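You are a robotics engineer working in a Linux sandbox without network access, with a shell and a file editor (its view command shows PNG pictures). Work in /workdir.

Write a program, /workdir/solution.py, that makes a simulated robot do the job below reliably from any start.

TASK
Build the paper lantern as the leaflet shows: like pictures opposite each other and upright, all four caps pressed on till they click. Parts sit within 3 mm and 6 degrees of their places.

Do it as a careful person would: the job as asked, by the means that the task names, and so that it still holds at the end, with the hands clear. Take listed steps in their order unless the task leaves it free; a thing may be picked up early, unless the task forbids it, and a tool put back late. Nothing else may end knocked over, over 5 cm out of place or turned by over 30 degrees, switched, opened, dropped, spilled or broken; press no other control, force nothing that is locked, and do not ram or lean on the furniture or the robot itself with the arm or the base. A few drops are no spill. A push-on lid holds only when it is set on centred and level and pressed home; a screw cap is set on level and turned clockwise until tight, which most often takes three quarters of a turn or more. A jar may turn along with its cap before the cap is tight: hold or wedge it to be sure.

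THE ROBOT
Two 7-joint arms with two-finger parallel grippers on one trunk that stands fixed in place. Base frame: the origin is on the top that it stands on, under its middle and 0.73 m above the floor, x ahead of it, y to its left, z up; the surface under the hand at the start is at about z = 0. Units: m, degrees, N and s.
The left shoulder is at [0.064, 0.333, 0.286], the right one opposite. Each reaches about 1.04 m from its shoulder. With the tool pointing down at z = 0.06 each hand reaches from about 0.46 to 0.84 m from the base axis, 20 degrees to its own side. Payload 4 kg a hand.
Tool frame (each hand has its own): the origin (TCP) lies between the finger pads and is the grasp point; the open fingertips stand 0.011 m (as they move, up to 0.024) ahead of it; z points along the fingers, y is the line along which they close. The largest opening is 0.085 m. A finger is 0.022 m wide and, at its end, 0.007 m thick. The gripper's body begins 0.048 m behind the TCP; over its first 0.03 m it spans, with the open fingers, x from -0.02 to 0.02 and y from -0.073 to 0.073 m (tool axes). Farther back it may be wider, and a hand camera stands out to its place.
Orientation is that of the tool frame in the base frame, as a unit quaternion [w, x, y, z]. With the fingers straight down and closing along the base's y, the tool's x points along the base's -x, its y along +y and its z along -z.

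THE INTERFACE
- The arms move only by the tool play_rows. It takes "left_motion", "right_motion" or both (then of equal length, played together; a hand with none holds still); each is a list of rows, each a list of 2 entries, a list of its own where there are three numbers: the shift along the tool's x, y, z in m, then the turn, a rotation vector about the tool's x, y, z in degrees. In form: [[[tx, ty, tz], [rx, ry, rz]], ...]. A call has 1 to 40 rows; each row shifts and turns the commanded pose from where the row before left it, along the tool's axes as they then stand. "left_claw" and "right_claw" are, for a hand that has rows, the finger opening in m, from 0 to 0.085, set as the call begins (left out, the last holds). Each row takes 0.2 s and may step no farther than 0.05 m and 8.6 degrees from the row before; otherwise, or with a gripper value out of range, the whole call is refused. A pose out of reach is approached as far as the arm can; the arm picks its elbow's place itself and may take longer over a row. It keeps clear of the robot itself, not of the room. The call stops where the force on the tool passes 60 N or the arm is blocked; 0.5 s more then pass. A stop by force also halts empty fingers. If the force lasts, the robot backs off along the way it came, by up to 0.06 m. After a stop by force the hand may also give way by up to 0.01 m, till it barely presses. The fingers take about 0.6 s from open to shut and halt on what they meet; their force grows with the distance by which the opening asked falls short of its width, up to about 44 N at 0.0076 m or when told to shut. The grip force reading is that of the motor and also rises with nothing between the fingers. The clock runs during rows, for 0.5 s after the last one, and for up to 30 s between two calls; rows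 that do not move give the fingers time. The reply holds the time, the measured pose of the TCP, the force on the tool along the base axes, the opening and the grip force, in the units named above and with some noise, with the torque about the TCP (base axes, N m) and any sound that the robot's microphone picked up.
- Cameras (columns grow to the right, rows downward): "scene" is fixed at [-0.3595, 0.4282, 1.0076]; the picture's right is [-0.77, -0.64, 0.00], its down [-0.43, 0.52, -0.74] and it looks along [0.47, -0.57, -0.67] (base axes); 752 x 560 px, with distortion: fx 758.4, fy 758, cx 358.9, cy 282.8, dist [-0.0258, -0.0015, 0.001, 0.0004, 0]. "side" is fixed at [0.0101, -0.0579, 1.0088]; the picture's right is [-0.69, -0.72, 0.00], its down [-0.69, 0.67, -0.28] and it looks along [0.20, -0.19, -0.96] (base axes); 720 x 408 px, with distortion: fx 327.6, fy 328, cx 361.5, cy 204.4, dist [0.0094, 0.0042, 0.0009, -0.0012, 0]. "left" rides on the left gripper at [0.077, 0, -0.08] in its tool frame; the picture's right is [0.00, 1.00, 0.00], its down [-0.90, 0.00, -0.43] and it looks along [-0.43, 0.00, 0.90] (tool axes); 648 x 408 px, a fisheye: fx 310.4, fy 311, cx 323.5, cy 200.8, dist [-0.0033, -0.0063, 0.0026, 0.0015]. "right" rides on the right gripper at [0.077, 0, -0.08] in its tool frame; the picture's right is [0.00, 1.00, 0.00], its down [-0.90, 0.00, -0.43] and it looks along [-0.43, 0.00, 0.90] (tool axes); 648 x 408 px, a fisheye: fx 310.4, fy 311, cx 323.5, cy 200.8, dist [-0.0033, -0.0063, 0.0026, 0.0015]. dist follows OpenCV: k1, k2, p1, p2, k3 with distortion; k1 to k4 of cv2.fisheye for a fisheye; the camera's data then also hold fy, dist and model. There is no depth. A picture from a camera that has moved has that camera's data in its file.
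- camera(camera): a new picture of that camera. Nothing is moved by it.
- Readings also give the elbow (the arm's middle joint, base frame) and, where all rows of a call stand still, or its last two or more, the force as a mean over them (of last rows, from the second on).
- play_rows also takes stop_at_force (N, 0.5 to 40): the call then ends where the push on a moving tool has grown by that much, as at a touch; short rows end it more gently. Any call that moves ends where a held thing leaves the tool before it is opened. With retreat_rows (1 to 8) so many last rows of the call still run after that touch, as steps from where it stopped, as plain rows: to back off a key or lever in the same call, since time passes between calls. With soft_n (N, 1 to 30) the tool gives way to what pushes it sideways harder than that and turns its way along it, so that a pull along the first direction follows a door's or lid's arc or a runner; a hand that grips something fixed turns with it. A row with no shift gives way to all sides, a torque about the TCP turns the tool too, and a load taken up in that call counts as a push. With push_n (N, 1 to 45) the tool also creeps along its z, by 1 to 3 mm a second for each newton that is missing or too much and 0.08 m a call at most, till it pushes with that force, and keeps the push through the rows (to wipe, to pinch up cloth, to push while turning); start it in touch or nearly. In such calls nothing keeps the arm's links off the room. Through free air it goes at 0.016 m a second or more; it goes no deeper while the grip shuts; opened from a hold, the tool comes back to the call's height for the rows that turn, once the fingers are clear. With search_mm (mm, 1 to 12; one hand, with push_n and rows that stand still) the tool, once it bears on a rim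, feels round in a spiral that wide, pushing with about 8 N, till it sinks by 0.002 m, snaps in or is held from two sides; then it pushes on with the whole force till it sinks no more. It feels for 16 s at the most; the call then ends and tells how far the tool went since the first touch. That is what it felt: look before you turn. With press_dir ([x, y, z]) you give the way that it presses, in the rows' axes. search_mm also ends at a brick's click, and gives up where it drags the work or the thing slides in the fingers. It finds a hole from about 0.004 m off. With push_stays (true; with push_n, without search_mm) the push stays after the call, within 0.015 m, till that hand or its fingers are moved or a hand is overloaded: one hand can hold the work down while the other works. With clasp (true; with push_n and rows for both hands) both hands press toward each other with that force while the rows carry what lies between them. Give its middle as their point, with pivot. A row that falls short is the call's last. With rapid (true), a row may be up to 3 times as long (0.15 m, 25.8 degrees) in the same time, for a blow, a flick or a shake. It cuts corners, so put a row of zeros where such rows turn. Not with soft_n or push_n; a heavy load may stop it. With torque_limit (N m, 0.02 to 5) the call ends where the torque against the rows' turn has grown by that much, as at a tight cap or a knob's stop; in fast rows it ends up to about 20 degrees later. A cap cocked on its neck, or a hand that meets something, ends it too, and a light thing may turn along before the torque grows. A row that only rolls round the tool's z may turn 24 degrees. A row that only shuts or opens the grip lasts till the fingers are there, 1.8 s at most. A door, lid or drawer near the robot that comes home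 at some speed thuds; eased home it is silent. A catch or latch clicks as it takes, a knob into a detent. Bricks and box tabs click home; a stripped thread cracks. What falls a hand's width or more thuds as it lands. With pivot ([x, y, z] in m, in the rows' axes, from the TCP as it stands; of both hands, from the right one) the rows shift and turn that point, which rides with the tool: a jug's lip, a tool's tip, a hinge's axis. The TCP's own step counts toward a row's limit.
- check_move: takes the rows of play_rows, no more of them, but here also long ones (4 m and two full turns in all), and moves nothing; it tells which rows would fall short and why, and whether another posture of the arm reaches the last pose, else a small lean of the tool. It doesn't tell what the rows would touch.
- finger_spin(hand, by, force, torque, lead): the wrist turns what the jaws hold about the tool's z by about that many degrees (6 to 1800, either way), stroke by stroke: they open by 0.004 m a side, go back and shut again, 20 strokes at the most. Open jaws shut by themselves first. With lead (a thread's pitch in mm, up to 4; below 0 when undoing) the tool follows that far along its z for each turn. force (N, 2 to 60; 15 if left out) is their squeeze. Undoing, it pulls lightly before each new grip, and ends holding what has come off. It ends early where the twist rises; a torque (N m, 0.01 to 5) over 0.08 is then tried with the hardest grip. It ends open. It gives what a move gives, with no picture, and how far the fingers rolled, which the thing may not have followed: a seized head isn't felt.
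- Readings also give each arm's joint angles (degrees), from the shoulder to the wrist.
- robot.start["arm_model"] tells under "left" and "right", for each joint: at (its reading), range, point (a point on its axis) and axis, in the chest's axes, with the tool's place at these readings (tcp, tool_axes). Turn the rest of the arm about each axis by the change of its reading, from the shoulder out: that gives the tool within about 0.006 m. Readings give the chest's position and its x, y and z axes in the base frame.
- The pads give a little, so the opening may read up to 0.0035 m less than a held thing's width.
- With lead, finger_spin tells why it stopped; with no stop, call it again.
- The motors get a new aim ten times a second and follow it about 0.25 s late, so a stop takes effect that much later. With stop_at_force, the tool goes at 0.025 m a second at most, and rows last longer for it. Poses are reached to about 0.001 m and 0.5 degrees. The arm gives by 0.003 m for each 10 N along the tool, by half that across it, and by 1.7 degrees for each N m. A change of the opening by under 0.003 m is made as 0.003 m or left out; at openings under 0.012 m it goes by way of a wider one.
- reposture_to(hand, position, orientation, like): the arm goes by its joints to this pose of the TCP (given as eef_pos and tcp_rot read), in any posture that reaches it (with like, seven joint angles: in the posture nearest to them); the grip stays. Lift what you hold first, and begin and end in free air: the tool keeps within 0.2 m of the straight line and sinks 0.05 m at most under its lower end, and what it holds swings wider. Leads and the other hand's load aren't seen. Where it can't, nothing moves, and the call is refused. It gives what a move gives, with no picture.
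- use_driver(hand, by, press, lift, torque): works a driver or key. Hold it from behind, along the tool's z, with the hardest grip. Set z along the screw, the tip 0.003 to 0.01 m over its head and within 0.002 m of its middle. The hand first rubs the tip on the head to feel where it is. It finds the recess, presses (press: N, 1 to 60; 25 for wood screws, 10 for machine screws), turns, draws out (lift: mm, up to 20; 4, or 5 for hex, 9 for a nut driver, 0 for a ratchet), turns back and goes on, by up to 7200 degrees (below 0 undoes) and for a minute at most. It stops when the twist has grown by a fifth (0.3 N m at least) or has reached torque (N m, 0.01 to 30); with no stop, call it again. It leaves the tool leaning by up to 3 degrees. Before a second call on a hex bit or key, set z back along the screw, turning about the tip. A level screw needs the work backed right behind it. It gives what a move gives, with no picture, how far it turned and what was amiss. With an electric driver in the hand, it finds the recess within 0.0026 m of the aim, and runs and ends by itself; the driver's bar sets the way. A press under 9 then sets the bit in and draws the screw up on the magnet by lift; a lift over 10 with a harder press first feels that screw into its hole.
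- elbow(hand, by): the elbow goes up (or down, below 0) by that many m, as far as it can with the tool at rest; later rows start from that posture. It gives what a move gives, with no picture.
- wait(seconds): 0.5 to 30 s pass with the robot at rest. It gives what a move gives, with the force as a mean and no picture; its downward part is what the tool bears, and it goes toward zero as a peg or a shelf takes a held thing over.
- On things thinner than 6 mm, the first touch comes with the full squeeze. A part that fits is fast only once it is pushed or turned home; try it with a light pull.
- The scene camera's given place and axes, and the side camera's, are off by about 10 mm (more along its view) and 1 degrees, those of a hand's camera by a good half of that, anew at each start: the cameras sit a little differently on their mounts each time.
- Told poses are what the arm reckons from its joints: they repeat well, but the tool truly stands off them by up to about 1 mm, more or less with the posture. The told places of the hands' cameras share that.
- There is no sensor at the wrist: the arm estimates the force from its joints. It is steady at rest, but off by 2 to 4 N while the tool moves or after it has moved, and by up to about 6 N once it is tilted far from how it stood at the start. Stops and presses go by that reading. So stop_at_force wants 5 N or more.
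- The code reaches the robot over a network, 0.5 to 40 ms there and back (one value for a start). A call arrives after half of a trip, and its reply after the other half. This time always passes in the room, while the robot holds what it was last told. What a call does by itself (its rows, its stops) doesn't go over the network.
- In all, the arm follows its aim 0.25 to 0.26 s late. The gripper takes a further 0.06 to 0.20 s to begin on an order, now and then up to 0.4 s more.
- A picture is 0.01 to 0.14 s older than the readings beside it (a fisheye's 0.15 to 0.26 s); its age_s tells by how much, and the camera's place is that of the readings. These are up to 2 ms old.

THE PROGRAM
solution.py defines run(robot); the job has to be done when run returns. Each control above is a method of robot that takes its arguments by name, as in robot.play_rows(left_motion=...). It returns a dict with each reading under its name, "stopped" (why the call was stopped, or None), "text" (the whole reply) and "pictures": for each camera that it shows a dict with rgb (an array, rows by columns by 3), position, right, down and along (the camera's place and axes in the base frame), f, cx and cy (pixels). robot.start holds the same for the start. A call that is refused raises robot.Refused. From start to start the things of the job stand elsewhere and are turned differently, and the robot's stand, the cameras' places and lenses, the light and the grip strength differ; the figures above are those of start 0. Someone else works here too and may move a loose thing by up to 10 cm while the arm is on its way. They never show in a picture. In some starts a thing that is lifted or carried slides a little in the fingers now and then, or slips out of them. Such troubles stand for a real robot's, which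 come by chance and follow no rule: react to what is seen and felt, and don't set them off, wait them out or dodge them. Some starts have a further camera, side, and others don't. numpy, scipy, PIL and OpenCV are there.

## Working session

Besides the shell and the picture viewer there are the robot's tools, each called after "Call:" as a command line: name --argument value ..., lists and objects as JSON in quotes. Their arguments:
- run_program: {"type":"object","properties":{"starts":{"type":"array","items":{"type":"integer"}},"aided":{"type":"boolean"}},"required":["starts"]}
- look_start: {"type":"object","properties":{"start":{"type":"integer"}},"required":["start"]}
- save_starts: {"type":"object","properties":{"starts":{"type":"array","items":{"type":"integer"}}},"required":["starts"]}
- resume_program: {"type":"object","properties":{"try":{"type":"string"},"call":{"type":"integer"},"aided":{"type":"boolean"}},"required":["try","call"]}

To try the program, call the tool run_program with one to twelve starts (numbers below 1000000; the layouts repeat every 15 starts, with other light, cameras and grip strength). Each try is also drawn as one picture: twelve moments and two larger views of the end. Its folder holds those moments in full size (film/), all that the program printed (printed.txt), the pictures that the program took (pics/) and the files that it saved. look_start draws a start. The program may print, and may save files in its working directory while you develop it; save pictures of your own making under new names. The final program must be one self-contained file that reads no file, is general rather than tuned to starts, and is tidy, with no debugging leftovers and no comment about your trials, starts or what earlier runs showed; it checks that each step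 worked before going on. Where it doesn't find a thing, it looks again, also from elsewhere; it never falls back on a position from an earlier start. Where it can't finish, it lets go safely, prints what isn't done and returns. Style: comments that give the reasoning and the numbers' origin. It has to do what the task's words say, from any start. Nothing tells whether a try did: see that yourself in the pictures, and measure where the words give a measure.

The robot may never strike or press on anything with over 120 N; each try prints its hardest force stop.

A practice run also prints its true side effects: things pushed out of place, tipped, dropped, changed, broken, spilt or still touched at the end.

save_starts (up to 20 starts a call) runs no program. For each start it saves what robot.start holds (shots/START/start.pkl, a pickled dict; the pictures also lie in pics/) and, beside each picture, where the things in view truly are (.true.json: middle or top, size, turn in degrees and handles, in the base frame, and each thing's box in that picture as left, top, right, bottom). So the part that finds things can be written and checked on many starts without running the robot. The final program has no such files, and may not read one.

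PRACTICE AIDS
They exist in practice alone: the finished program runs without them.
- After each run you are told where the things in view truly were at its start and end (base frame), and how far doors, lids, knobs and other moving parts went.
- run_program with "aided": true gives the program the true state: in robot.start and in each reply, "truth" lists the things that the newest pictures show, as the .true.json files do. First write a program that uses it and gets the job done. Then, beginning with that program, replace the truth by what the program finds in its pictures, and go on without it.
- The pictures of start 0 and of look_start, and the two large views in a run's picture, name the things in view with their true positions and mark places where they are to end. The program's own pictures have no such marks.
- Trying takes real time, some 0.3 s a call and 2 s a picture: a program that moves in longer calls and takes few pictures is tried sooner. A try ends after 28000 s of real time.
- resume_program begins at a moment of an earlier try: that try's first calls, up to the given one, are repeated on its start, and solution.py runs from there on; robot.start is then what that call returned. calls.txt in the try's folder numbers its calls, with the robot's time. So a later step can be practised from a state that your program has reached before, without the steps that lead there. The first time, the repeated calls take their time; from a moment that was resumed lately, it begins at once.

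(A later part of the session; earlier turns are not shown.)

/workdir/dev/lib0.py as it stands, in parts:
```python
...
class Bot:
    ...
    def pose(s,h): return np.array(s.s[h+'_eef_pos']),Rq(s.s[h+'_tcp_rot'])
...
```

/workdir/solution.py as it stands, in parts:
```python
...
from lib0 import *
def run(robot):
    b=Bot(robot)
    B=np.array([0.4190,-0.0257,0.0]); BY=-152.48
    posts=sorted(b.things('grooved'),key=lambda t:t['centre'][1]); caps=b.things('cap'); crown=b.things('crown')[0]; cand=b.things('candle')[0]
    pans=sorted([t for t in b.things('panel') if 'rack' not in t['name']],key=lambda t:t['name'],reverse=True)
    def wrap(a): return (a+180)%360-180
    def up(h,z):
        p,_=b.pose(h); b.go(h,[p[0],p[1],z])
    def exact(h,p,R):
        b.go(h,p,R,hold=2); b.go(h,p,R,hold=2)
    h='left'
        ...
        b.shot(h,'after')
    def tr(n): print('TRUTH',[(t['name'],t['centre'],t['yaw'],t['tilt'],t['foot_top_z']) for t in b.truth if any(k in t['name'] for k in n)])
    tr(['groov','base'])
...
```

```bash
cd /workdir/runs/008_start28; awk '/^TRUTH/{n++} n>=1' printed.txt | sed 's/deg \[[^]]*\]//; s/stopped in row 1 (.* hand): the force on the tool changed by as mu.*/STOP/' | grep -v "^rep" | grep "STOP\|heard\|still\|TRUTH" | cut -c1-200 | head -52
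```

```text
TRUTH [('lantern base', [0.419, -0.026, 0.013], -153.0, 0, [0.0, 0.026]), ('grooved post', [0.444, 0.052, 0.097], -153.0, 0, [0.012, 0.181]), ('grooved post', [0.341, -0.001, 0.097], -63.0, 0, [0.012,
still right [ 0.5726 -0.2325  0.1345] F [0.3, 0.8, -0.7] T [-0.15, -0.24, 0.11] open 0.0053 39.3  
still right [0.3914 0.0252 0.1547] F [-2.8, 0.5, -2.0] T [-0.01, -0.38, 0.15] open 0.0201 0.0  
TRUTH [('toadstool panel', [0.391, 0.026, 0.091], 28.0, 0, [0.026, 0.156]), ('fir panel', [0.526, -0.238, 0.071], 95.0, 2, [0.006, 0.136]), ('toadstool panel', [0.436, -0.246, 0.071], 96.0, 2, [0.006,
still right [ 0.4388 -0.2458  0.1346] F [-0.8, 1.5, -0.3] T [-0.38, -0.17, 0.08] open 0.0053 38.7  
still right [ 0.4462 -0.0772  0.1544] F [-1.4, -0.1, -0.3] T [-0.17, -0.22, 0.12] open 0.0201 0.0  
TRUTH [('toadstool panel', [0.391, 0.026, 0.091], 28.0, 0, [0.026, 0.156]), ('fir panel', [0.526, -0.238, 0.071], 95.0, 2, [0.006, 0.136]), ('toadstool panel', [0.446, -0.077, 0.091], 27.0, 0, [0.026,
still right [ 0.527  -0.2384  0.1347] F [-0.1, -0.5, 0.2] T [-0.01, -0.06, 0.05] open 0.0053 39.9  
still right [ 0.3678 -0.0528  0.1544] F [-1.0, 0.1, -2.2] T [-0.01, -0.09, 0.08] open 0.0201 0.0  
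TRUTH [('toadstool panel', [0.392, 0.026, 0.091], 27.0, 0, [0.026, 0.156]), ('fir panel', [0.367, -0.052, 0.091], 117.0, 0, [0.026, 0.156]), ('toadstool panel', [0.446, -0.077, 0.091], 27.0, 0, [0.026
still right [ 0.4818 -0.2419  0.1344] F [-1.8, -0.5, 0.2] T [0.04, -0.13, 0.24] open 0.0053 39.5  
still right [0.4709 0.0005 0.1542] F [-0.8, 1.2, -0.3] T [-0.3, -0.13, 0.06] open 0.0201 0.0  
TRUTH [('toadstool panel', [0.392, 0.026, 0.091], 27.0, 0, [0.026, 0.156]), ('fir panel', [0.367, -0.052, 0.091], 117.0, 0, [0.026, 0.156]), ('toadstool panel', [0.446, -0.077, 0.091], 27.0, 0, [0.026
still left [0.5195 0.353  0.0249] F [0.6, -0.3, -0.7] T [0.07, -0.05, -0.08] open 0.0299 41.7  
go left [0.3908 0.0284 0.1717] err mm [-0.1 -0.3 10. ]  F [-1.6, -0.4, 2.1] open 0.0299 41.6 STOP
still left [0.3906 0.0281 0.1817] F [-0.8, -0.6, -1.2] T [-0.02, -0.25, 0.18] open 0.05 0.1  
TRUTH [('crown frame', [0.419, -0.026, 0.163], -62.0, 0, [0.157, 0.169])]
still left [0.6288 0.0767 0.0271] F [0.0, 0.2, -1.2] T [-0.07, -0.18, -0.03] open 0.0219 41.6  
go left [ 0.3944 -0.1039  0.187 ] err mm [ 0.  -0.2  9.9]  F [0.1, -1.0, -0.2] open 0.0219 41.8 STOP
still left [ 0.3944 -0.1043  0.1969] F [0.1, -0.9, -0.2] T [0.08, -0.06, 0.05] open 0.0219 42.1  
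still left [ 0.3965 -0.1071  0.1944] F [-0.7, 2.5, 30.0] T [0.21, 0.04, 0.02] open 0.0219 41.9  heard: snap
still left [ 0.3962 -0.1063  0.1947] F [0.4, 0.1, 0.5] T [-0.03, -0.09, 0.06] open 0.0348 0.0  
TRUTH [('post cap', [0.395, -0.105, 0.18], -90.0, 0, [0.169, 0.191]), ('post cap', [0.561, 0.015, 0.011], 172.0, 0, [0.0, 0.022]), ('post cap', [0.609, 0.03, 0.011], -119.0, 0, [0.0, 0.022]), ('post c
still left [0.5608 0.0148 0.0279] F [0.0, 0.0, 3.2] T [-0.53, -0.1, -0.05] open 0.0216 41.8  
go left [ 0.4972 -0.0503  0.187 ] err mm [ 0.9 -0.4 10.1]  F [-0.4, 0.0, -1.3] open 0.0216 41.9 STOP
still left [ 0.4982 -0.0509  0.197 ] F [0.7, 0.0, -1.4] T [-0.15, -0.08, 0.09] open 0.0216 41.8  
still left [ 0.4995 -0.0525  0.1943] F [-2.7, 3.0, 30.6] T [-0.02, 0.37, 0.18] open 0.0216 42.1  
still left [ 0.4992 -0.0523  0.1945] F [-0.2, 0.7, 0.6] T [-0.22, -0.08, 0.05] open 0.0352 0.1  
TRUTH [('post cap', [0.394, -0.104, 0.18], -90.0, 0, [0.169, 0.191]), ('post cap', [0.498, -0.051, 0.18], 169.0, 0, [0.169, 0.191]), ('post cap', [0.609, 0.03, 0.011], -119.0, 0, [0.0, 0.022]), ('post
still left [0.6091 0.0301 0.0275] F [-0.3, -0.6, -0.3] T [-0.02, -0.15, 0.09] open 0.0213 41.7  
go left [0.4436 0.0525 0.187 ] err mm [ 1.9 -1.5  9.1]  F [-1.6, 2.2, 15.3] open 0.0213 41.4  heard: snap
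still left [0.4454 0.0509 0.1957] F [-1.3, 2.2, 14.8] T [-0.04, -0.24, 0.01] open 0.0213 41.3  
still left [0.4465 0.05   0.1942] F [-3.7, 3.4, 29.4] T [0.08, -0.22, 0.01] open 0.0213 41.8  
still left [0.4463 0.0502 0.1943] F [-0.8, 1.5, 0.5] T [-0.13, -0.28, 0.05] open 0.0348 0.0  
TRUTH [('post cap', [0.395, -0.104, 0.18], -90.0, 0, [0.169, 0.191]), ('post cap', [0.498, -0.051, 0.18], 169.0, 0, [0.169, 0.191]), ('post cap', [0.444, 0.052, 0.18], -114.0, 0, [0.169, 0.191]), ('po
still left [0.416  0.2841 0.0263] F [-1.6, -0.2, -0.5] T [0.05, -0.54, 0.14] open 0.0216 41.5  
go left [ 0.3408 -0.0011  0.187 ] err mm [ 1.4 -1.6  8.7]  F [-1.7, 1.0, 14.9] open 0.0216 42.0  heard: snap
still left [ 0.3422 -0.0027  0.1957] F [-1.7, 1.0, 15.0] T [-0.06, -0.26, 0.27] open 0.0216 42.1  
still left [ 0.3427 -0.0034  0.1939] F [-2.5, 3.0, 30.1] T [-0.1, -0.07, 0.14] open 0.0213 42.0  
still left [ 0.3429 -0.0031  0.1939] F [-1.7, 0.4, -0.7] T [-0.15, -0.49, 0.02] open 0.0352 0.1  
TRUTH [('post cap', [0.395, -0.104, 0.18], -90.0, 0, [0.169, 0.191]), ('post cap', [0.497, -0.051, 0.18], 169.0, 0, [0.169, 0.191]), ('post cap', [0.444, 0.052, 0.18], -114.0, 0, [0.169, 0.191]), ('po
```

```bash
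cd /workdir/runs/008_start28; python3 -c "
import cv2,numpy as np,glob
g=lambda t,i:cv2.imread(sorted(glob.glob(f'shot_*{t}.png'))[i])[:,114:534]
a=[g('panel0',0),g('panel1',0),g('panel2',0),g('panel2',3),g('crown0',0),g('crown1',0),g('crown2',0),g('after',8),g('cap0',0),g('cap1',0),g('cap2',0),g('after',-1)]
cv2.imwrite('/tmp/a.png',np.vstack([np.hstack(a[:4]),np.hstack(a[4:8]),np.hstack(a[8:])]))"
```

```text
(no output)
```

View /tmp/a.png

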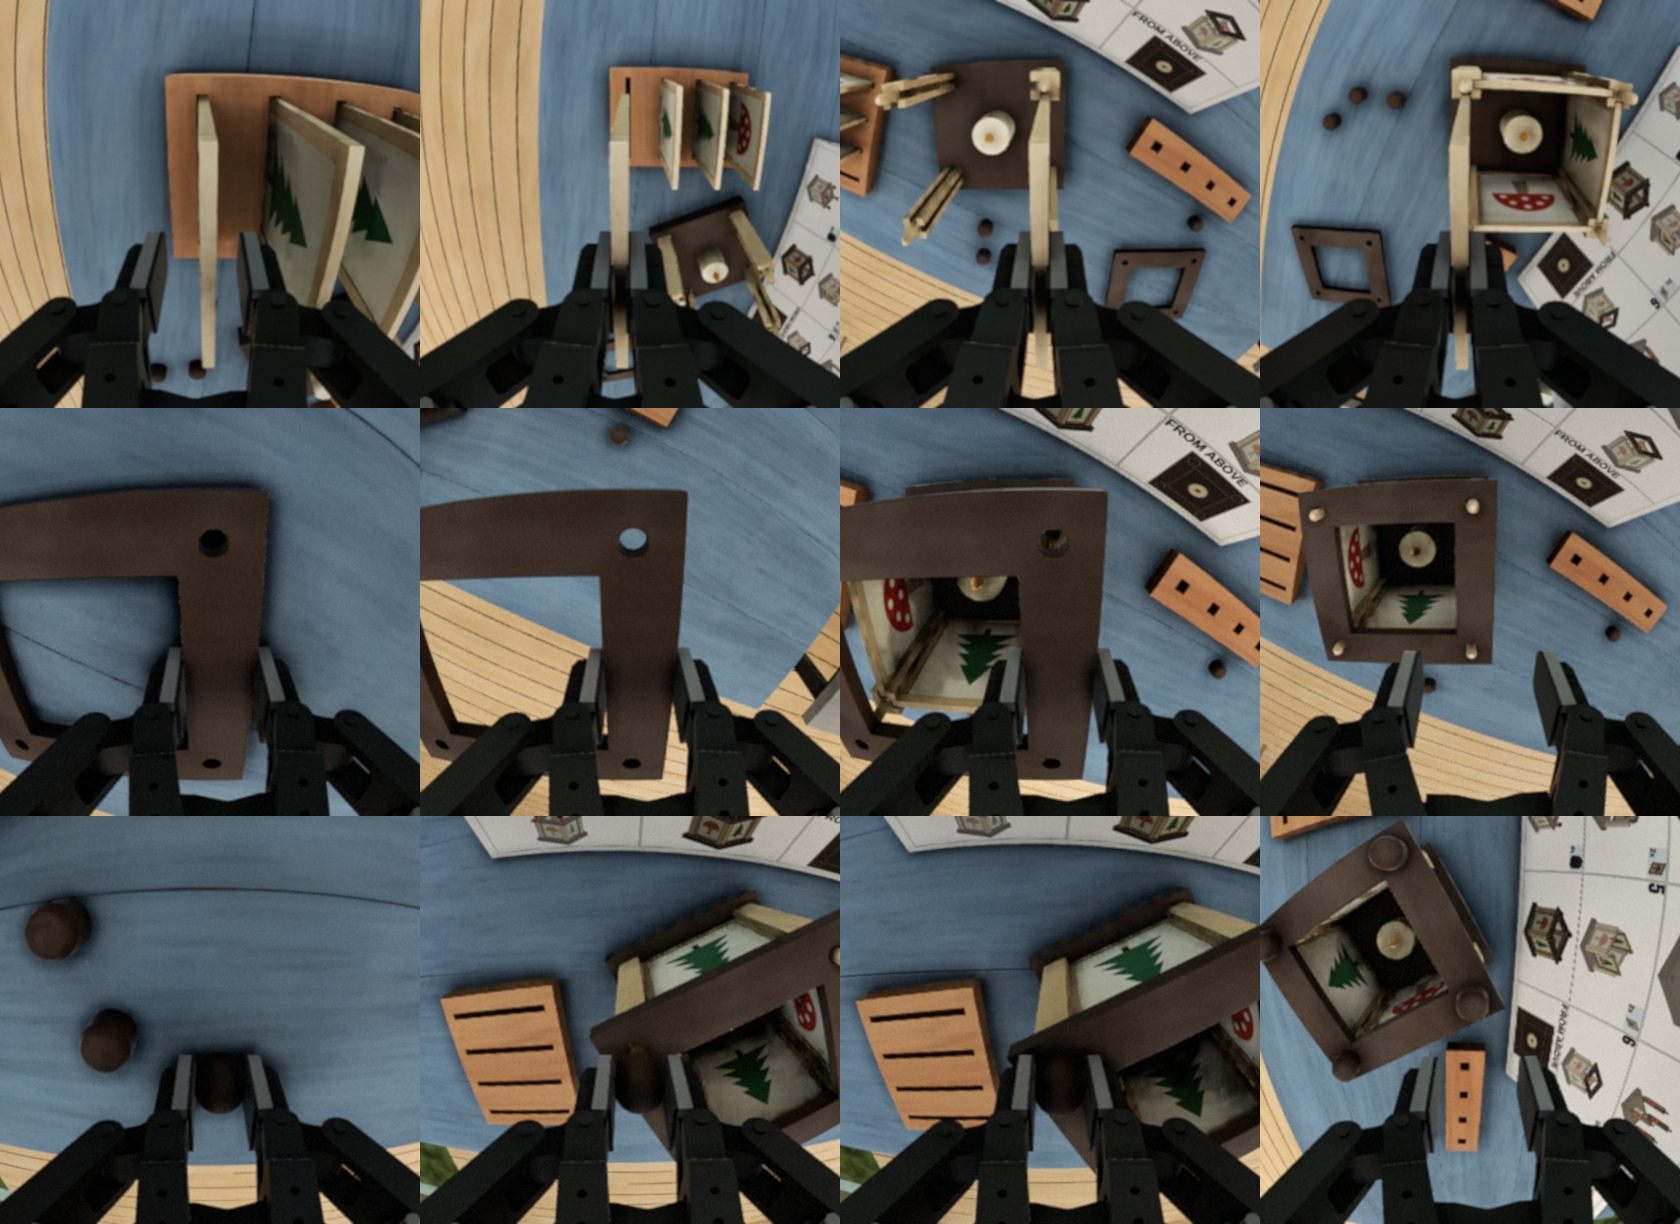

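```bash
cd /workdir
cp solution.py dev/exp_full_aided.py
python3 - <<'EOF'
s=open('solution.py').read()
s=s.replace("def run(robot):\n    b=Bot(robot)\n","""class Dropped(Exception): pass
class B2(Bot):
    held=None
    def shot(s,*a): pass
    def upd(s,r):
        Bot.upd(s,r)
        for h in ('left','right'):
            p,R=s.pose(h)
            if s.s[h+'_grasp_force']>15 and s.s[h+'_opening']>0.002:
                if s.held is None: s.held=[s.s['time_s'],None,p]
                t=min(s.truth,key=lambda t:np.linalg.norm(np.array(t['centre'])-p-[0,0,-0.04]))
                print('HELD',round(s.s['time_s']-s.held[0],1),t['name'],np.round(1e3*R.T@(np.array(t['centre'])-p)),t['tilt'],np.round(p,3))
        if 'left the tool' in (r['stopped'] or ''):
            print('DROP',s.s['time_s'],s.held,s.pose('left')[0],s.pose('right')[0]); s.r.wait(seconds=2); raise Dropped()
        if max(s.s['left_grasp_force'],s.s['right_grasp_force'])<15: s.held=None
def run(robot):
    try: run2(robot)
    except Dropped: pass
def run2(robot):
    b=B2(robot)
""")
s=s.replace("    def tr(n): print(","    def tr(n): (")
s+="    print('\\n'*1500)\n"
s=s.replace("    except Dropped: pass","    except Dropped: print('.\\n'*1500)")
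s=s.replace("print('\\n'*1500)","print(' '*3000)").replace("print('.\\n'*1500)","print(' '*3000)")
open('solution.py','w').write(s)
EOF
```

```text
(no output)
```

Call:
run_program --starts '[13,43,58,73,88,103,118,133]' --aided true

```text
start 13: the program ran to its end; ended at 422 s after 192 calls; force stops 0; side effects: none; picture: runs/009_start13/film.png
truly, at the start (base frame, m): lantern base middle [0.419, -0.026, 0.013], turned -153.0 degrees; battery candle middle [0.648, -0.116, 0.036], turned -33.0 degrees; grooved post middle [0.352, 0.154, 0.095], turned 88.0 degrees; grooved post middle [0.354, 0.204, 0.095], turned 178.0 degrees; grooved post middle [0.355, 0.254, 0.095], turned 88.0 degrees; grooved post middle [0.357, 0.304, 0.095], turned -2.0 degrees; toadstool panel middle [0.572, -0.233, 0.071], turned 95.0 degrees; fir panel middle [0.527, -0.238, 0.071], turned 95.0 degrees; toadstool panel middle [0.438, -0.246, 0.071], turned 95.0 degrees; fir panel middle [0.482, -0.242, 0.071], turned 95.0 degrees; crown frame middle [0.546, 0.299, 0.006], turned -64.0 degrees; post cap middle [0.629, 0.076, 0.011], turned -90.0 degrees; post cap middle [0.561, 0.015, 0.011], turned 172.0 degrees; post cap middle [0.609, 0.03, 0.011], turned -119.0 degrees; post cap middle [0.416, 0.284, 0.011], turned -79.0 degrees; panel rack middle [0.507, -0.239, 0.014], turned 95.0 degrees
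truly, at the end (base frame, m): lantern base middle [0.42, -0.026, 0.013], turned -153.0 degrees; battery candle middle [0.419, -0.027, 0.052], turned -31.0 degrees; grooved post middle [0.445, 0.052, 0.097], turned -152.0 degrees; grooved post middle [0.341, -0.002, 0.097], turned -62.0 degrees; grooved post middle [0.498, -0.051, 0.097], turned 117.0 degrees; grooved post middle [0.395, -0.104, 0.097], turned 29.0 degrees; toadstool panel middle [0.393, 0.025, 0.091], turned 28.0 degrees; fir panel middle [0.368, -0.054, 0.091], turned 118.0 degrees; toadstool panel middle [0.446, -0.077, 0.091], turned 27.0 degrees; fir panel middle [0.472, 0.0, 0.091], turned 117.0 degrees; crown frame middle [0.42, -0.026, 0.163], turned -62.0 degrees; post cap middle [0.561, -0.135, 0.011], turned -92.0 degrees; post cap middle [0.498, -0.051, 0.18], turned 164.0 degrees; post cap middle [0.445, 0.052, 0.18], turned -115.0 degrees; post cap middle [0.341, -0.002, 0.18], turned -69.0 degrees; paper lantern leaflet middle [0.189, -0.029, 0.133], turned 89.0 degrees

start 43: the program ran to its end; ended at 425 s after 192 calls; force stops 0; side effects: none; picture: runs/009_start43/film.png
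truly, at the start (base frame, m): lantern base middle [0.419, -0.026, 0.013], turned -153.0 degrees; battery candle middle [0.648, -0.117, 0.036], turned -33.0 degrees; grooved post middle [0.352, 0.154, 0.095], turned 88.0 degrees; grooved post middle [0.354, 0.204, 0.095], turned 178.0 degrees; grooved post middle [0.355, 0.254, 0.095], turned 88.0 degrees; grooved post middle [0.357, 0.304, 0.095], turned -2.0 degrees; toadstool panel middle [0.572, -0.234, 0.071], turned 95.0 degrees; fir panel middle [0.527, -0.238, 0.071], turned 95.0 degrees; toadstool panel middle [0.438, -0.246, 0.071], turned 95.0 degrees; fir panel middle [0.482, -0.242, 0.071], turned 95.0 degrees; crown frame middle [0.546, 0.299, 0.006], turned -64.0 degrees; post cap middle [0.629, 0.075, 0.011], turned -90.0 degrees; post cap middle [0.561, 0.015, 0.011], turned 172.0 degrees; post cap middle [0.609, 0.03, 0.011], turned -119.0 degrees; post cap middle [0.416, 0.284, 0.011], turned -79.0 degrees; panel rack middle [0.507, -0.24, 0.014], turned 95.0 degrees
truly, at the end (base frame, m): lantern base middle [0.42, -0.026, 0.013], turned -153.0 degrees; battery candle middle [0.42, -0.025, 0.052], turned -33.0 degrees; grooved post middle [0.444, 0.052, 0.097], turned -153.0 degrees; grooved post middle [0.342, -0.002, 0.097], turned -62.0 degrees; grooved post middle [0.498, -0.051, 0.097], turned 117.0 degrees; grooved post middle [0.395, -0.104, 0.097], turned 28.0 degrees; toadstool panel middle [0.392, 0.025, 0.091], turned 28.0 degrees; fir panel middle [0.368, -0.054, 0.091], turned 117.0 degrees; toadstool panel middle [0.446, -0.077, 0.091], turned 27.0 degrees; fir panel middle [0.471, 0.0, 0.091], turned 118.0 degrees; crown frame middle [0.42, -0.026, 0.163], turned -62.0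 degrees; post cap middle [0.395, -0.104, 0.18], turned -90.0 degrees; post cap middle [0.498, -0.051, 0.18], turned 168.0 degrees; post cap middle [0.444, 0.052, 0.18], turned -113.0 degrees; post cap middle [0.342, -0.002, 0.18], turned -74.0 degrees; paper lantern leaflet middle [0.189, -0.029, 0.133], turned 89.0 degrees

start 58: the program ran to its end; ended at 321 s after 131 calls; force stops 0; side effects: none; picture: runs/009_start58/film.png
truly, at the start (base frame, m): lantern base middle [0.419, -0.026, 0.013], turned -153.0 degrees; battery candle middle [0.648, -0.116, 0.036], turned -33.0 degrees; grooved post middle [0.352, 0.154, 0.095], turned 88.0 degrees; grooved post middle [0.354, 0.204, 0.095], turned 178.0 degrees; grooved post middle [0.355, 0.254, 0.095], turned 88.0 degrees; grooved post middle [0.357, 0.304, 0.095], turned -2.0 degrees; toadstool panel middle [0.572, -0.233, 0.071], turned 95.0 degrees; fir panel middle [0.527, -0.238, 0.071], turned 95.0 degrees; toadstool panel middle [0.438, -0.246, 0.071], turned 95.0 degrees; fir panel middle [0.482, -0.242, 0.071], turned 95.0 degrees; crown frame middle [0.546, 0.299, 0.006], turned -64.0 degrees; post cap middle [0.629, 0.076, 0.011], turned -90.0 degrees; post cap middle [0.561, 0.015, 0.011], turned 172.0 degrees; post cap middle [0.609, 0.03, 0.011], turned -119.0 degrees; post cap middle [0.416, 0.284, 0.011], turned -79.0 degrees; panel rack middle [0.507, -0.239, 0.014], turned 95.0 degrees
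truly, at the end (base frame, m): lantern base middle [0.42, -0.026, 0.013], turned -153.0 degrees; battery candle middle [0.652, -0.023, 0.036], turned -38.0 degrees; grooved post middle [0.444, 0.053, 0.097], turned -153.0 degrees; grooved post middle [0.341, -0.001, 0.097], turned -63.0 degrees; grooved post middle [0.497, -0.05, 0.097], turned 118.0 degrees; grooved post middle [0.394, -0.104, 0.097], turned 28.0 degrees; toadstool panel middle [0.392, 0.026, 0.091], turned 27.0 degrees; fir panel middle [0.367, -0.053, 0.091], turned 117.0 degrees; toadstool panel middle [0.446, -0.076, 0.091], turned 28.0 degrees; fir panel middle [0.47, 0.002, 0.091], turned 117.0 degrees; crown frame middle [0.547, 0.299, 0.006], turned -64.0 degrees; post cap middle [0.629, 0.076, 0.011], turned -90.0 degrees; post cap middle [0.561, 0.015, 0.011], turned 172.0 degrees; post cap middle [0.609, 0.03, 0.011], turned -119.0 degrees; post cap middle [0.416, 0.284, 0.011], turned -79.0 degrees; post rack middle [0.354, 0.229, 0.012], turned 88.0 degrees

start 73: the program ran to its end; ended at 424 s after 192 calls; force stops 0; side effects: none; picture: runs/009_start73/film.png
truly, at the start (base frame, m): lantern base middle [0.419, -0.026, 0.013], turned -153.0 degrees; battery candle middle [0.648, -0.116, 0.036], turned -33.0 degrees; grooved post middle [0.352, 0.154, 0.095], turned 88.0 degrees; grooved post middle [0.354, 0.204, 0.095], turned 178.0 degrees; grooved post middle [0.355, 0.254, 0.095], turned 88.0 degrees; grooved post middle [0.357, 0.304, 0.095], turned -2.0 degrees; toadstool panel middle [0.572, -0.233, 0.071], turned 95.0 degrees; fir panel middle [0.527, -0.238, 0.071], turned 95.0 degrees; toadstool panel middle [0.438, -0.246, 0.071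], turned 95.0 degrees; fir panel middle [0.482, -0.242, 0.071], turned 95.0 degrees; crown frame middle [0.546, 0.299, 0.006], turned -64.0 degrees; post cap middle [0.629, 0.076, 0.011], turned -90.0 degrees; post cap middle [0.561, 0.015, 0.011], turned 172.0 degrees; post cap middle [0.609, 0.03, 0.011], turned -119.0 degrees; post cap middle [0.416, 0.284, 0.011], turned -79.0 degrees; post rack middle [0.354, 0.229, 0.012], turned 88.0 degrees
truly, at the end (base frame, m): lantern base middle [0.42, -0.026, 0.013], turned -153.0 degrees; battery candle middle [0.42, -0.026, 0.052], turned -34.0 degrees; grooved post middle [0.445, 0.052, 0.097], turned -152.0 degrees; grooved post middle [0.342, -0.001, 0.097], turned -61.0 degrees; grooved post middle [0.498, -0.051, 0.097], turned 118.0 degrees; grooved post middle [0.395, -0.104, 0.097], turned 27.0 degrees; toadstool panel middle [0.393, 0.025, 0.091], turned 28.0 degrees; fir panel middle [0.368, -0.053, 0.091], turned 117.0 degrees; toadstool panel middle [0.447, -0.077, 0.091], turned 27.0 degrees; fir panel middle [0.471, 0.0, 0.091], turned 117.0 degrees; crown frame middle [0.42, -0.026, 0.163], turned -63.0 degrees; post cap middle [0.395, -0.104, 0.18], turned -90.0 degrees; post cap middle [0.497, -0.051, 0.18], turned 167.0 degrees; post cap middle [0.445, 0.052, 0.18], turned -114.0 degrees; post cap middle [0.342, -0.001, 0.18], turned -75.0 degrees; paper lantern leaflet middle [0.189, -0.029, 0.133], turned 89.0 degrees

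start 88: the program ran to its end; ended at 429 s after 192 calls; force stops 0; side effects: none; picture: runs/009_start88/film.png
truly, at the start (base frame, m): lantern base middle [0.419, -0.026, 0.013], turned -153.0 degrees; battery candle middle [0.648, -0.116, 0.036], turned -33.0 degrees; grooved post middle [0.352, 0.154, 0.095], turned 88.0 degrees; grooved post middle [0.354, 0.204, 0.095], turned 178.0 degrees; grooved post middle [0.355, 0.254, 0.095], turned 88.0 degrees; grooved post middle [0.357, 0.304, 0.095], turned -2.0 degrees; toadstool panel middle [0.572, -0.233, 0.071], turned 95.0 degrees; fir panel middle [0.527, -0.238, 0.071], turned 95.0 degrees; toadstool panel middle [0.438, -0.246, 0.071], turned 95.0 degrees; fir panel middle [0.482, -0.242, 0.071], turned 95.0 degrees; crown frame middle [0.546, 0.299, 0.006], turned -64.0 degrees; post cap middle [0.629, 0.076, 0.011], turned -90.0 degrees; post cap middle [0.561, 0.015, 0.011], turned 172.0 degrees; post cap middle [0.609, 0.03, 0.011], turned -119.0 degrees; post cap middle [0.416, 0.284, 0.011], turned -79.0 degrees; panel rack middle [0.507, -0.239, 0.014], turned 95.0 degrees
truly, at the end (base frame, m): lantern base middle [0.42, -0.026, 0.013], turned -153.0 degrees; battery candle middle [0.419, -0.027, 0.052], turned -33.0 degrees; grooved post middle [0.444, 0.052, 0.097], turned -154.0 degrees; grooved post middle [0.341, -0.002, 0.097], turned -62.0 degrees; grooved post middle [0.498, -0.051, 0.097], turned 118.0 degrees; grooved post middle [0.395, -0.104, 0.097], turned 30.0 degrees; toadstool panel middle [0.392, 0.025, 0.091], turned 27.0 degrees; fir panel middle [0.368, -0.054, 0.091], turned 117.0 degrees; toadstool panel middle [0.446, -0.078, 0.091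], turned 27.0 degrees; fir panel middle [0.471, 0.0, 0.091], turned 118.0 degrees; crown frame middle [0.42, -0.027, 0.163], turned -63.0 degrees; post cap middle [0.395, -0.104, 0.182], turned -92.0 degrees; post cap middle [0.498, -0.051, 0.182], turned 160.0 degrees; post cap middle [0.444, 0.052, 0.18], turned -113.0 degrees; post cap middle [0.342, -0.002, 0.18], turned -68.0 degrees; paper lantern leaflet middle [0.189, -0.029, 0.133], turned 89.0 degrees

start 103: the program ran to its end; ended at 426 s after 192 calls; force stops 0; side effects: none; picture: runs/009_start103/film.png
truly, at the start (base frame, m): lantern base middle [0.419, -0.026, 0.013], turned -153.0 degrees; battery candle middle [0.648, -0.116, 0.036], turned -33.0 degrees; grooved post middle [0.352, 0.154, 0.095], turned 88.0 degrees; grooved post middle [0.354, 0.204, 0.095], turned 178.0 degrees; grooved post middle [0.355, 0.254, 0.095], turned 88.0 degrees; grooved post middle [0.357, 0.304, 0.095], turned -2.0 degrees; toadstool panel middle [0.572, -0.233, 0.071], turned 95.0 degrees; fir panel middle [0.527, -0.238, 0.071], turned 95.0 degrees; toadstool panel middle [0.438, -0.246, 0.071], turned 95.0 degrees; fir panel middle [0.482, -0.242, 0.071], turned 95.0 degrees; crown frame middle [0.546, 0.299, 0.006], turned -64.0 degrees; post cap middle [0.629, 0.076, 0.011], turned -90.0 degrees; post cap middle [0.561, 0.015, 0.011], turned 172.0 degrees; post cap middle [0.609, 0.03, 0.011], turned -119.0 degrees; post cap middle [0.416, 0.284, 0.011], turned -79.0 degrees; panel rack middle [0.507, -0.239, 0.014], turned 95.0 degrees
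truly, at the end (base frame, m): lantern base middle [0.42, -0.026, 0.013], turned -153.0 degrees; battery candle middle [0.42, -0.027, 0.052], turned -33.0 degrees; grooved post middle [0.444, 0.052, 0.097], turned -152.0 degrees; grooved post middle [0.341, -0.002, 0.097], turned -63.0 degrees; grooved post middle [0.498, -0.05, 0.097], turned 117.0 degrees; grooved post middle [0.395, -0.105, 0.097], turned 28.0 degrees; toadstool panel middle [0.393, 0.025, 0.091], turned 28.0 degrees; fir panel middle [0.368, -0.054, 0.091], turned 117.0 degrees; toadstool panel middle [0.445, -0.078, 0.091], turned 27.0 degrees; fir panel middle [0.471, 0.0, 0.091], turned 118.0 degrees; crown frame middle [0.419, -0.026, 0.163], turned -63.0 degrees; post cap middle [0.395, -0.105, 0.18], turned -90.0 degrees; post cap middle [0.498, -0.05, 0.182], turned 160.0 degrees; post cap middle [0.444, 0.052, 0.18], turned -113.0 degrees; post cap middle [0.342, -0.002, 0.18], turned -69.0 degrees; paper lantern leaflet middle [0.189, -0.029, 0.133], turned 89.0 degrees

start 118: the program ran to its end; ended at 426 s after 192 calls; force stops 0; side effects: none; picture: runs/009_start118/film.png
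truly, at the start (base frame, m): lantern base middle [0.419, -0.026, 0.013], turned -153.0 degrees; battery candle middle [0.648, -0.116, 0.036], turned -33.0 degrees; grooved post middle [0.352, 0.154, 0.095], turned 88.0 degrees; grooved post middle [0.354, 0.204, 0.095], turned 178.0 degrees; grooved post middle [0.355, 0.254, 0.095], turned 88.0 degrees; grooved post middle [0.357, 0.304, 0.095], turned -2.0 degrees; toadstool panel middle [0.572, -0.233, 0.071], turned 95.0 degrees; fir panel middle [0.527, -0.238, 0.071], turned 95.0 degrees; toadstool panel middle [0.438, -0.246, 0.071], turned 95.0 degrees; fir panel middle [0.482, -0.242, 0.071], turned 95.0 degrees; crown frame middle [0.546, 0.299, 0.006], turned -64.0 degrees; post cap middle [0.629, 0.076, 0.011], turned -90.0 degrees; post cap middle [0.561, 0.015, 0.011], turned 172.0 degrees; post cap middle [0.609, 0.03, 0.011], turned -119.0 degrees; post cap middle [0.416, 0.284, 0.011], turned -79.0 degrees; post rack middle [0.354, 0.229, 0.012], turned 88.0 degrees
truly, at the end (base frame, m): lantern base middle [0.42, -0.026, 0.013], turned -152.0 degrees; battery candle middle [0.42, -0.027, 0.052], turned -33.0 degrees; grooved post middle [0.444, 0.052, 0.097], turned -152.0 degrees; grooved post middle [0.342, -0.002, 0.097], turned -63.0 degrees; grooved post middle [0.498, -0.051, 0.097], turned 117.0 degrees; grooved post middle [0.395, -0.104, 0.097], turned 28.0 degrees; toadstool panel middle [0.393, 0.026, 0.091], turned 27.0 degrees; fir panel middle [0.368, -0.053, 0.091], turned 118.0 degrees; toadstool panel middle [0.446, -0.077, 0.091], turned 27.0 degrees; fir panel middle [0.471, 0.0, 0.091], turned 117.0 degrees; crown frame middle [0.42, -0.027, 0.163], turned -63.0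 degrees; post cap middle [0.395, -0.104, 0.18], turned -90.0 degrees; post cap middle [0.498, -0.05, 0.182], turned 160.0 degrees; post cap middle [0.444, 0.052, 0.18], turned -113.0 degrees; post cap middle [0.342, -0.002, 0.18], turned -68.0 degrees; paper lantern leaflet middle [0.189, -0.029, 0.133], turned 89.0 degrees

start 133: the program ran to its end; ended at 427 s after 192 calls; force stops 0; side effects: none; picture: runs/009_start133/film.png
truly, at the start (base frame, m): lantern base middle [0.419, -0.026, 0.013], turned -153.0 degrees; battery candle middle [0.648, -0.116, 0.036], turned -33.0 degrees; grooved post middle [0.352, 0.154, 0.095], turned 88.0 degrees; grooved post middle [0.354, 0.204, 0.095], turned 178.0 degrees; grooved post middle [0.355, 0.254, 0.095], turned 88.0 degrees; grooved post middle [0.357, 0.304, 0.095], turned -2.0 degrees; toadstool panel middle [0.572, -0.233, 0.071], turned 95.0 degrees; fir panel middle [0.527, -0.238, 0.071], turned 95.0 degrees; toadstool panel middle [0.438, -0.246, 0.071], turned 95.0 degrees; fir panel middle [0.482, -0.242, 0.071], turned 95.0 degrees; crown frame middle [0.546, 0.299, 0.006], turned -64.0 degrees; post cap middle [0.629, 0.076, 0.011], turned -90.0 degrees; post cap middle [0.561, 0.015, 0.011], turned 172.0 degrees; post cap middle [0.609, 0.03, 0.011], turned -119.0 degrees; post cap middle [0.416, 0.284, 0.011], turned -79.0 degrees; post rack middle [0.354, 0.229, 0.012], turned 88.0 degrees
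truly, at the end (base frame, m): lantern base middle [0.42, -0.026, 0.013], turned -153.0 degrees; battery candle middle [0.419, -0.026, 0.052], turned -33.0 degrees; grooved post middle [0.445, 0.052, 0.097], turned -154.0 degrees; grooved post middle [0.342, -0.002, 0.097], turned -62.0 degrees; grooved post middle [0.498, -0.051, 0.097], turned 117.0 degrees; grooved post middle [0.395, -0.104, 0.097], turned 28.0 degrees; toadstool panel middle [0.392, 0.025, 0.091], turned 28.0 degrees; fir panel middle [0.368, -0.054, 0.091], turned 118.0 degrees; toadstool panel middle [0.446, -0.078, 0.091], turned 28.0 degrees; fir panel middle [0.471, 0.0, 0.091], turned 118.0 degrees; crown frame middle [0.42, -0.026, 0.163], turned -63.0 degrees; post cap middle [0.395, -0.104, 0.18], turned -90.0 degrees; post cap middle [0.498, -0.051, 0.18], turned 168.0 degrees; post cap middle [0.445, 0.052, 0.18], turned -114.0 degrees; post cap middle [0.342, -0.001, 0.18], turned -75.0 degrees; paper lantern leaflet middle [0.189, -0.029, 0.133], turned 89.0 degrees
```

```bash
cd /workdir
for s in 13 43 58 73 88 103 118 133; do echo == $s; grep -c snap runs/009_start$s/printed.txt; grep DROP runs/009_start$s/printed.txt; done; grep HELD runs/009_start88/printed.txt | sed -n 1,18p; tail -c 3300 runs/009_start58/printed.txt | head -c 400; grep -B1 -A1 "187 \]" runs/009_start88/printed.txt | grep -v HELD | cut -c1-140;  grep "^still" runs/009_start88/printed.txt | tail -16 | cut -c1-140
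```

```text
== 13
3
== 43
4
== 58
0
DROP 318.7 [317.0, None, array([0.5199, 0.3535, 0.024 ])] [0.5189 0.3518 0.2602] [ 0.4495 -0.3489  0.3289]
== 73
4
== 88
2
== 103
3
== 118
3
== 133
4
HELD 0.0 battery candle [ 1.  0. 10.] 0 [ 0.648 -0.116  0.046]
HELD 1.3 battery candle [1. 0. 9.] 0 [ 0.647 -0.116  0.2  ]
HELD 3.1 battery candle [ 2. -0. 10.] 0 [ 0.419 -0.026  0.15 ]
HELD 4.4 lantern base [ 0.  1. 62.] 0 [ 0.42  -0.026  0.075]
HELD 5.5 lantern base [ 0.  1. 61.] 0 [ 0.42  -0.026  0.074]
HELD 7.2 lantern base [ 1.  0. 49.] 0 [ 0.419 -0.025  0.062]
HELD 8.3 lantern base [ 1.  0. 49.] 0 [ 0.419 -0.025  0.062]
HELD 0.0 grooved post [-0. -1. 50.] 0 [0.352 0.153 0.144]
HELD 1.6 grooved post [-0.  0. 49.] 0 [0.352 0.154 0.36 ]
HELD 8.6 grooved post [ 0.  1. 49.] 0 [0.443 0.052 0.4  ]
HELD 10.7 grooved post [-0. -1. 50.] 1 [0.444 0.052 0.165]
HELD 11.8 grooved post [ 0. -0. 50.] 0 [0.444 0.053 0.165]
HELD 13.7 grooved post [ 0. -0. 49.] 0 [0.444 0.052 0.146]
HELD 14.9 grooved post [ 0. -0. 49.] 0 [0.444 0.052 0.146]
HELD 17.0 grooved post [-0. -0. 37.] 0 [0.445 0.052 0.134]
HELD 0.0 grooved post [ 0. -1. 50.] 0 [0.353 0.204 0.145]
HELD 1.6 grooved post [-1.  0. 50.] 0 [0.354 0.204 0.36 ]
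HELD 9.6 grooved post [ 0.  0. 50.] 0 [ 0.341 -0.001  0.4  ]
3] F [1.1, 0.5, 2.2] open 0.05 0.1  
HELD 0.0 crown frame [  0. -60.  18.] 0 [0.52  0.354 0.024]
still left [0.5199 0.3535 0.024 ] F [-1.7, -1.0, 3.4] T [-0.08, -0.24, -0.14] open 0.03 34.9  
DROP 318.7 [317.0, None, array([0.5199, 0.3535, 0.024 ])] [0.5189 0.3518 0.2602] [ 0.4495 -0.3489  0.3289]
                                                                                                     go left [ 0.3944 -0.1039  0.187 ] err mm [-0.4  0.2 10.8] deg [-0.11 -0.34 -0.23] F [-1.3, 0.8, 0.4] open 0.0221 23.8 stopped in row 1 (left
--
go left [ 0.4972 -0.0503  0.187 ] err mm [ 1.4 -1.2  7.5] deg [-0.08 -0.24  0.32] F [-2.7, 0.5, 8.4] open 0.0216 23.8  
--
go left [0.4436 0.0525 0.187 ] err mm [ 0.7 -0.9  7.5] deg [-0.23 -0.46  0.  ] F [-1.2, 1.2, 12.0] open 0.0211 23.5  
--
go left [ 0.3408 -0.0011  0.187 ] err mm [ 0.2 -1.1  5.9] deg [-0.32 -0.16 -0.16] F [-1.4, 1.3, 10.9] open 0.0208 24.1  
still left [0.6292 0.0756 0.0278] F [-2.4, 2.2, -1.6] T [-0.39, -0.31, 0.0] open 0.0221 23.9  
still left [ 0.394  -0.1038  0.1979] F [-1.2, 0.8, 0.2] T [-0.15, -0.08, 0.0] open 0.0221 23.8  
still left [ 0.3955 -0.1058  0.1926] F [-2.1, 3.2, 29.5] T [0.34, 0.46, 0.13] open 0.0221 23.3  
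still left [ 0.3956 -0.1063  0.1918] F [-1.1, -0.3, -1.0] T [0.04, -0.07, 0.1] open 0.0352 0.1  
still left [0.5606 0.0153 0.027 ] F [-1.3, 0.1, 0.4] T [-0.05, -0.08, -0.02] open 0.0216 23.8  
still left [ 0.4985 -0.0513  0.194 ] F [-2.6, 0.5, 8.1] T [-0.03, -0.09, 0.03] open 0.0216 24.0  
still left [ 0.4992 -0.0527  0.1925] F [-5.5, 2.9, 30.3] T [0.14, 0.35, 0.02] open 0.0216 23.8  
still left [ 0.4992 -0.0528  0.1924] F [-1.0, 0.0, 0.4] T [-0.03, 0.03, -0.04] open 0.0352 0.0  
still left [0.6089 0.0296 0.0271] F [-1.1, -0.2, -0.5] T [-0.04, 0.05, 0.0] open 0.0216 24.0  
still left [0.4443 0.0515 0.1945] F [-1.1, 1.1, 12.1] T [-0.05, -0.06, 0.17] open 0.0211 23.6  
still left [0.4452 0.051  0.1926] F [-4.0, 3.2, 30.0] T [0.18, 0.15, 0.04] open 0.0211 23.7  heard: snap
still left [0.4449 0.0513 0.1928] F [-2.0, -0.3, -0.2] T [-0.03, -0.18, 0.06] open 0.0348 0.1  
still left [0.4164 0.2837 0.0265] F [-0.6, 1.6, -0.4] T [-0.31, -0.02, 0.07] open 0.0216 24.1  
still left [ 0.341  -0.0022  0.1929] F [-1.3, 1.3, 10.8] T [-0.05, 0.11, 0.1] open 0.0208 23.6  
still left [ 0.3416 -0.003   0.1928] F [-3.4, 3.2, 30.2] T [0.13, 0.27, 0.04] open 0.0208 24.0  heard: snap
still left [ 0.3413 -0.0027  0.1929] F [-0.5, 0.6, 1.0] T [-0.05, 0.0, -0.02] open 0.0348 0.1  
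```

```bash
cd /workdir
grep -n -A14 "rep left \[0.629" runs/009_start13/printed.txt | cut -c1-150 | sed 's/deg \[[^]]*\]//' | tail -11; sed -n '/rep left \[0.629/,/rep left \[0.561/p' runs/009_start13/printed.txt | tail -14 | cut -c1-170| sed 's/deg \[[^]]*\]//' | grep -v HELD
for s in 13 58; do echo; grep "HELD" runs/009_start$s/printed.txt | grep "post\|panel\|crown" | awk '$2<12' | sed 's/HELD//; s/grooved post/P/; s/toadstool panel/T/; s/fir panel/F/; s/post cap/c/; s/\[ *0\.[0-9]* .*$//; s/\. */ /g; s/  */ /g' | awk '{printf "%s;",$0} /^ 0 0/{print ""}' | cut -c1-210; done
```

```text
214-HELD 0.0 post cap [ 0. -0. 16.] 0 [0.629 0.076 0.027]
215-still left [0.6291 0.0761 0.0273] F [1.3, 0.8, -0.6] T [-0.21, 0.18, 0.02] open 0.022 42.4  
216-go left [0.6291 0.0761 0.28  ] err mm [ 0.8 -0.4 -0.5]  F [1.2, 0.1, -0.1] open 0.0215 0.1  
217-HELD 0.0 post cap [ -0.   1. -31.] 0 [ 0.396 -0.104  0.282]
218-go left [ 0.3944 -0.1039  0.28  ] err mm [ 1.6 -0.2  2.2]  F [2.5, 0.2, -0.4] open 0.0183 35.0  
219-HELD 1.3 post cap [  0.   0. -31.] 0 [ 0.393 -0.104  0.213]
220-go left [ 0.3944 -0.1039  0.213 ] err mm [-1.  -0.4 -0.1]  F [0.4, 0.7, -1.1] open 0.0183 34.7  
221-HELD 2.5 post cap [ -0.   1. -31.] 1 [ 0.395 -0.104  0.213]
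222-go left [ 0.3944 -0.1039  0.213 ] err mm [ 0.3 -0.1 -0.2]  F [0.7, -0.2, -0.7] open 0.0183 34.9  
223-HELD 3.9 grooved post [  0.  -0. 106.] 0 [ 0.395 -0.105  0.203]
224-go left [ 0.3944 -0.1039  0.187 ] err mm [ 0.4 -0.7 16.1]  F [1.0, 0.2, 0.0] open 0.0183 34.8 stopped in row 1 (left hand):
go left [ 0.3944 -0.1039  0.28  ] err mm [ 1.6 -0.2  2.2]  F [2.5, 0.2, -0.4] open 0.0183 35.0  
go left [ 0.3944 -0.1039  0.213 ] err mm [-1.  -0.4 -0.1]  F [0.4, 0.7, -1.1] open 0.0183 34.7  
go left [ 0.3944 -0.1039  0.213 ] err mm [ 0.3 -0.1 -0.2]  F [0.7, -0.2, -0.7] open 0.0183 34.9  
go left [ 0.3944 -0.1039  0.187 ] err mm [ 0.4 -0.7 16.1]  F [1.0, 0.2, 0.0] open 0.0183 34.8 stopped in row 1 (left hand): the force on the tool c
still left [ 0.3941 -0.104   0.2031] F [1.2, -0.1, 0.3] T [-0.17, 0.06, 0.02] open 0.0183 34.8  
still left [ 0.3962 -0.1068  0.2027] F [-1.1, 3.2, 30.6] T [-0.19, 0.17, 0.08] open 0.0183 35.3  
still left [ 0.3959 -0.1067  0.2028] F [0.7, 0.7, -0.7] T [-0.06, 0.18, 0.22] open 0.0348 0.0  heard: thud
go left [ 0.3959 -0.1067  0.3   ] err mm [ -0.2   1.5 -20.6]  F [0.7, 0.2, -1.0] open 0.0348 0.0  
rep left [0.561 0.015 0.28 ] like [32. 41. -0. 51. -0. 88. 58.] got [32.0, 41.5, 0.2, 50.6, -0.4, 88.1, 58.2] err [ 0.2  0.1 -0.1] [-0.16  0.32  0.  ] dt 4.0  

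 0 0 P [ 1 0 50 ] 0 ;
 1 5 P [ 1 -0 50 ] 0 ; 8 5 P [ 1 0 50 ] 0 ; 10 6 P [ 1 -0 50 ] 0 ; 11 7 P [ 1 -1 50 ] 0 ; 0 0 P ;
 1 5 P ; 9 6 P ; 11 7 P [ 1 -0 50 ] 0 ; 0 0 P ;
 1 5 P [ 1 1 51 ] 0 ; 5 4 P [-0 -0 51 ] 0 ; 7 6 P [-0 0 50 ] 0 ; 8 7 P [-0 -0 50 ] 0 ; 10 3 P ; 11 4 P ; 0 0 P ;
 1 7 P ; 8 5 P [-0 0 51 ] 0 ; 10 6 P [-0 0 52 ] 0 ; 11 8 P [-0 0 52 ] 0 ; 0 0 T ;
 1 6 T [ 1 -1 64 ] 0 ; 0 0 T [-1 0 64 ] 0 ;
 1 7 T [-1 0 64 ] 0 ; 0 0 F [-0 -1 65 ] 0 ;
 1 5 F [-1 -0 65 ] 0 ; 3 6 F [-1 0 64 ] 0 ; 4 9 F [-1 -0 65 ] 1 ; 6 0 F [-1 -0 65 ] 0 ; 7 6 F [-1 0 65 ] 0 ; 0 0 F ;
 1 5 F ; 3 6 F [-1 0 64 ] 0 ; 4 9 F [-0 -0 63 ] 0 ; 6 1 F [-0 1 64 ] 0 ; 7 7 F [-1 0 64 ] 0 ; 0 0 crown frame ;
 2 1 crown frame ; 4 2 crown frame ; 5 5 crown frame [ -0 -61 17 ] 1 ; 6 6 crown frame ; 8 9 T [-0 -2 90 ] 0 ; 0 0 c ;
 0 0 c [ -0 1 -31 ] 0 ;
 1 3 c ; 2 5 c [ -0 1 -31 ] 1 ; 3 9 P ; 4 9 P [ 1 -1 106 ] 0 ; 7 0 P [ 3 3 106 ] 1 ; 0 0 c [-0 0 16 ] 0 ;
 1 8 c [-1 0 15 ] 0 ; 2 9 c [-0 -0 15 ] 0 ; 4 2 c [-0 -0 16 ] 0 ; 5 4 c [-0 -0 16 ] 0 ; 6 9 c [-1 -0 16 ] 1 ; 7 8 c [-1 -0 16 ] 1 ; 9 9 c [-0 -0 14 ] 0 ; 0 0 c ;
 2 4 c [ 1 0 16 ] 0 ; 4 0 c [ 1 0 16 ] 0 ; 5 3 c ; 6 4 c ; 8 0 c [ 1 0 16 ] 0 ; 8 9 c [ 1 0 16 ] 0 ; 11 0 c [ 1 0 13 ] 1 ; 0 0 c ;
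 1 7 c [ 1 0 16 ] 0 ; 4 4 c ; 6 4 c [ 1 -0 16 ] 0 ; 7 6 c ; 9 1 c [ 1 -0 16 ] 1 ; 10 1 c [-0 -1 15 ] 1 ;

 0 0 P [-0 -0 50 ] 0 ;
 1 5 P [-1 -0 50 ] 0 ; 8 5 P [ 1 -0 50 ] 0 ; 10 6 P [ 1 0 49 ] 0 ; 11 7 P ; 0 0 P [-0 0 50 ] 0 ;
 1 5 P [-1 -0 51 ] 0 ; 9 5 P [ 1 1 51 ] 0 ; 11 6 P [ 1 -0 50 ] 1 ; 0 0 P [-0 1 50 ] 0 ;
 1 5 P [-1 -0 51 ] 0 ; 5 4 P [-0 -1 51 ] 1 ; 7 6 P ; 8 7 P ; 10 7 P ; 11 8 P ; 0 0 P [ 1 -0 50 ] 0 ;
 1 7 P ; 8 4 P ; 10 5 P ; 11 6 P ; 0 0 T [-0 0 64 ] 0 ;
 1 5 T ; 0 0 T [-0 -0 64 ] 0 ;
 1 5 T [-0 -0 64 ] 0 ; 0 0 F [-0 0 64 ] 0 ;
 1 5 F ; 3 6 F ; 4 9 F ; 6 0 F [ 1 -0 64 ] 0 ; 8 3 F [-0 -1 64 ] 0 ; 0 0 F [-1 0 64 ] 0 ;
 1 5 F [-1 -0 63 ] 0 ; 3 5 F [-1 0 64 ] 0 ; 4 8 F [-0 -0 64 ] 0 ; 5 9 F [-1 -0 64 ] 0 ; 7 5 F [-1 0 63 ] 0 ; 0 0 crown frame ;
```

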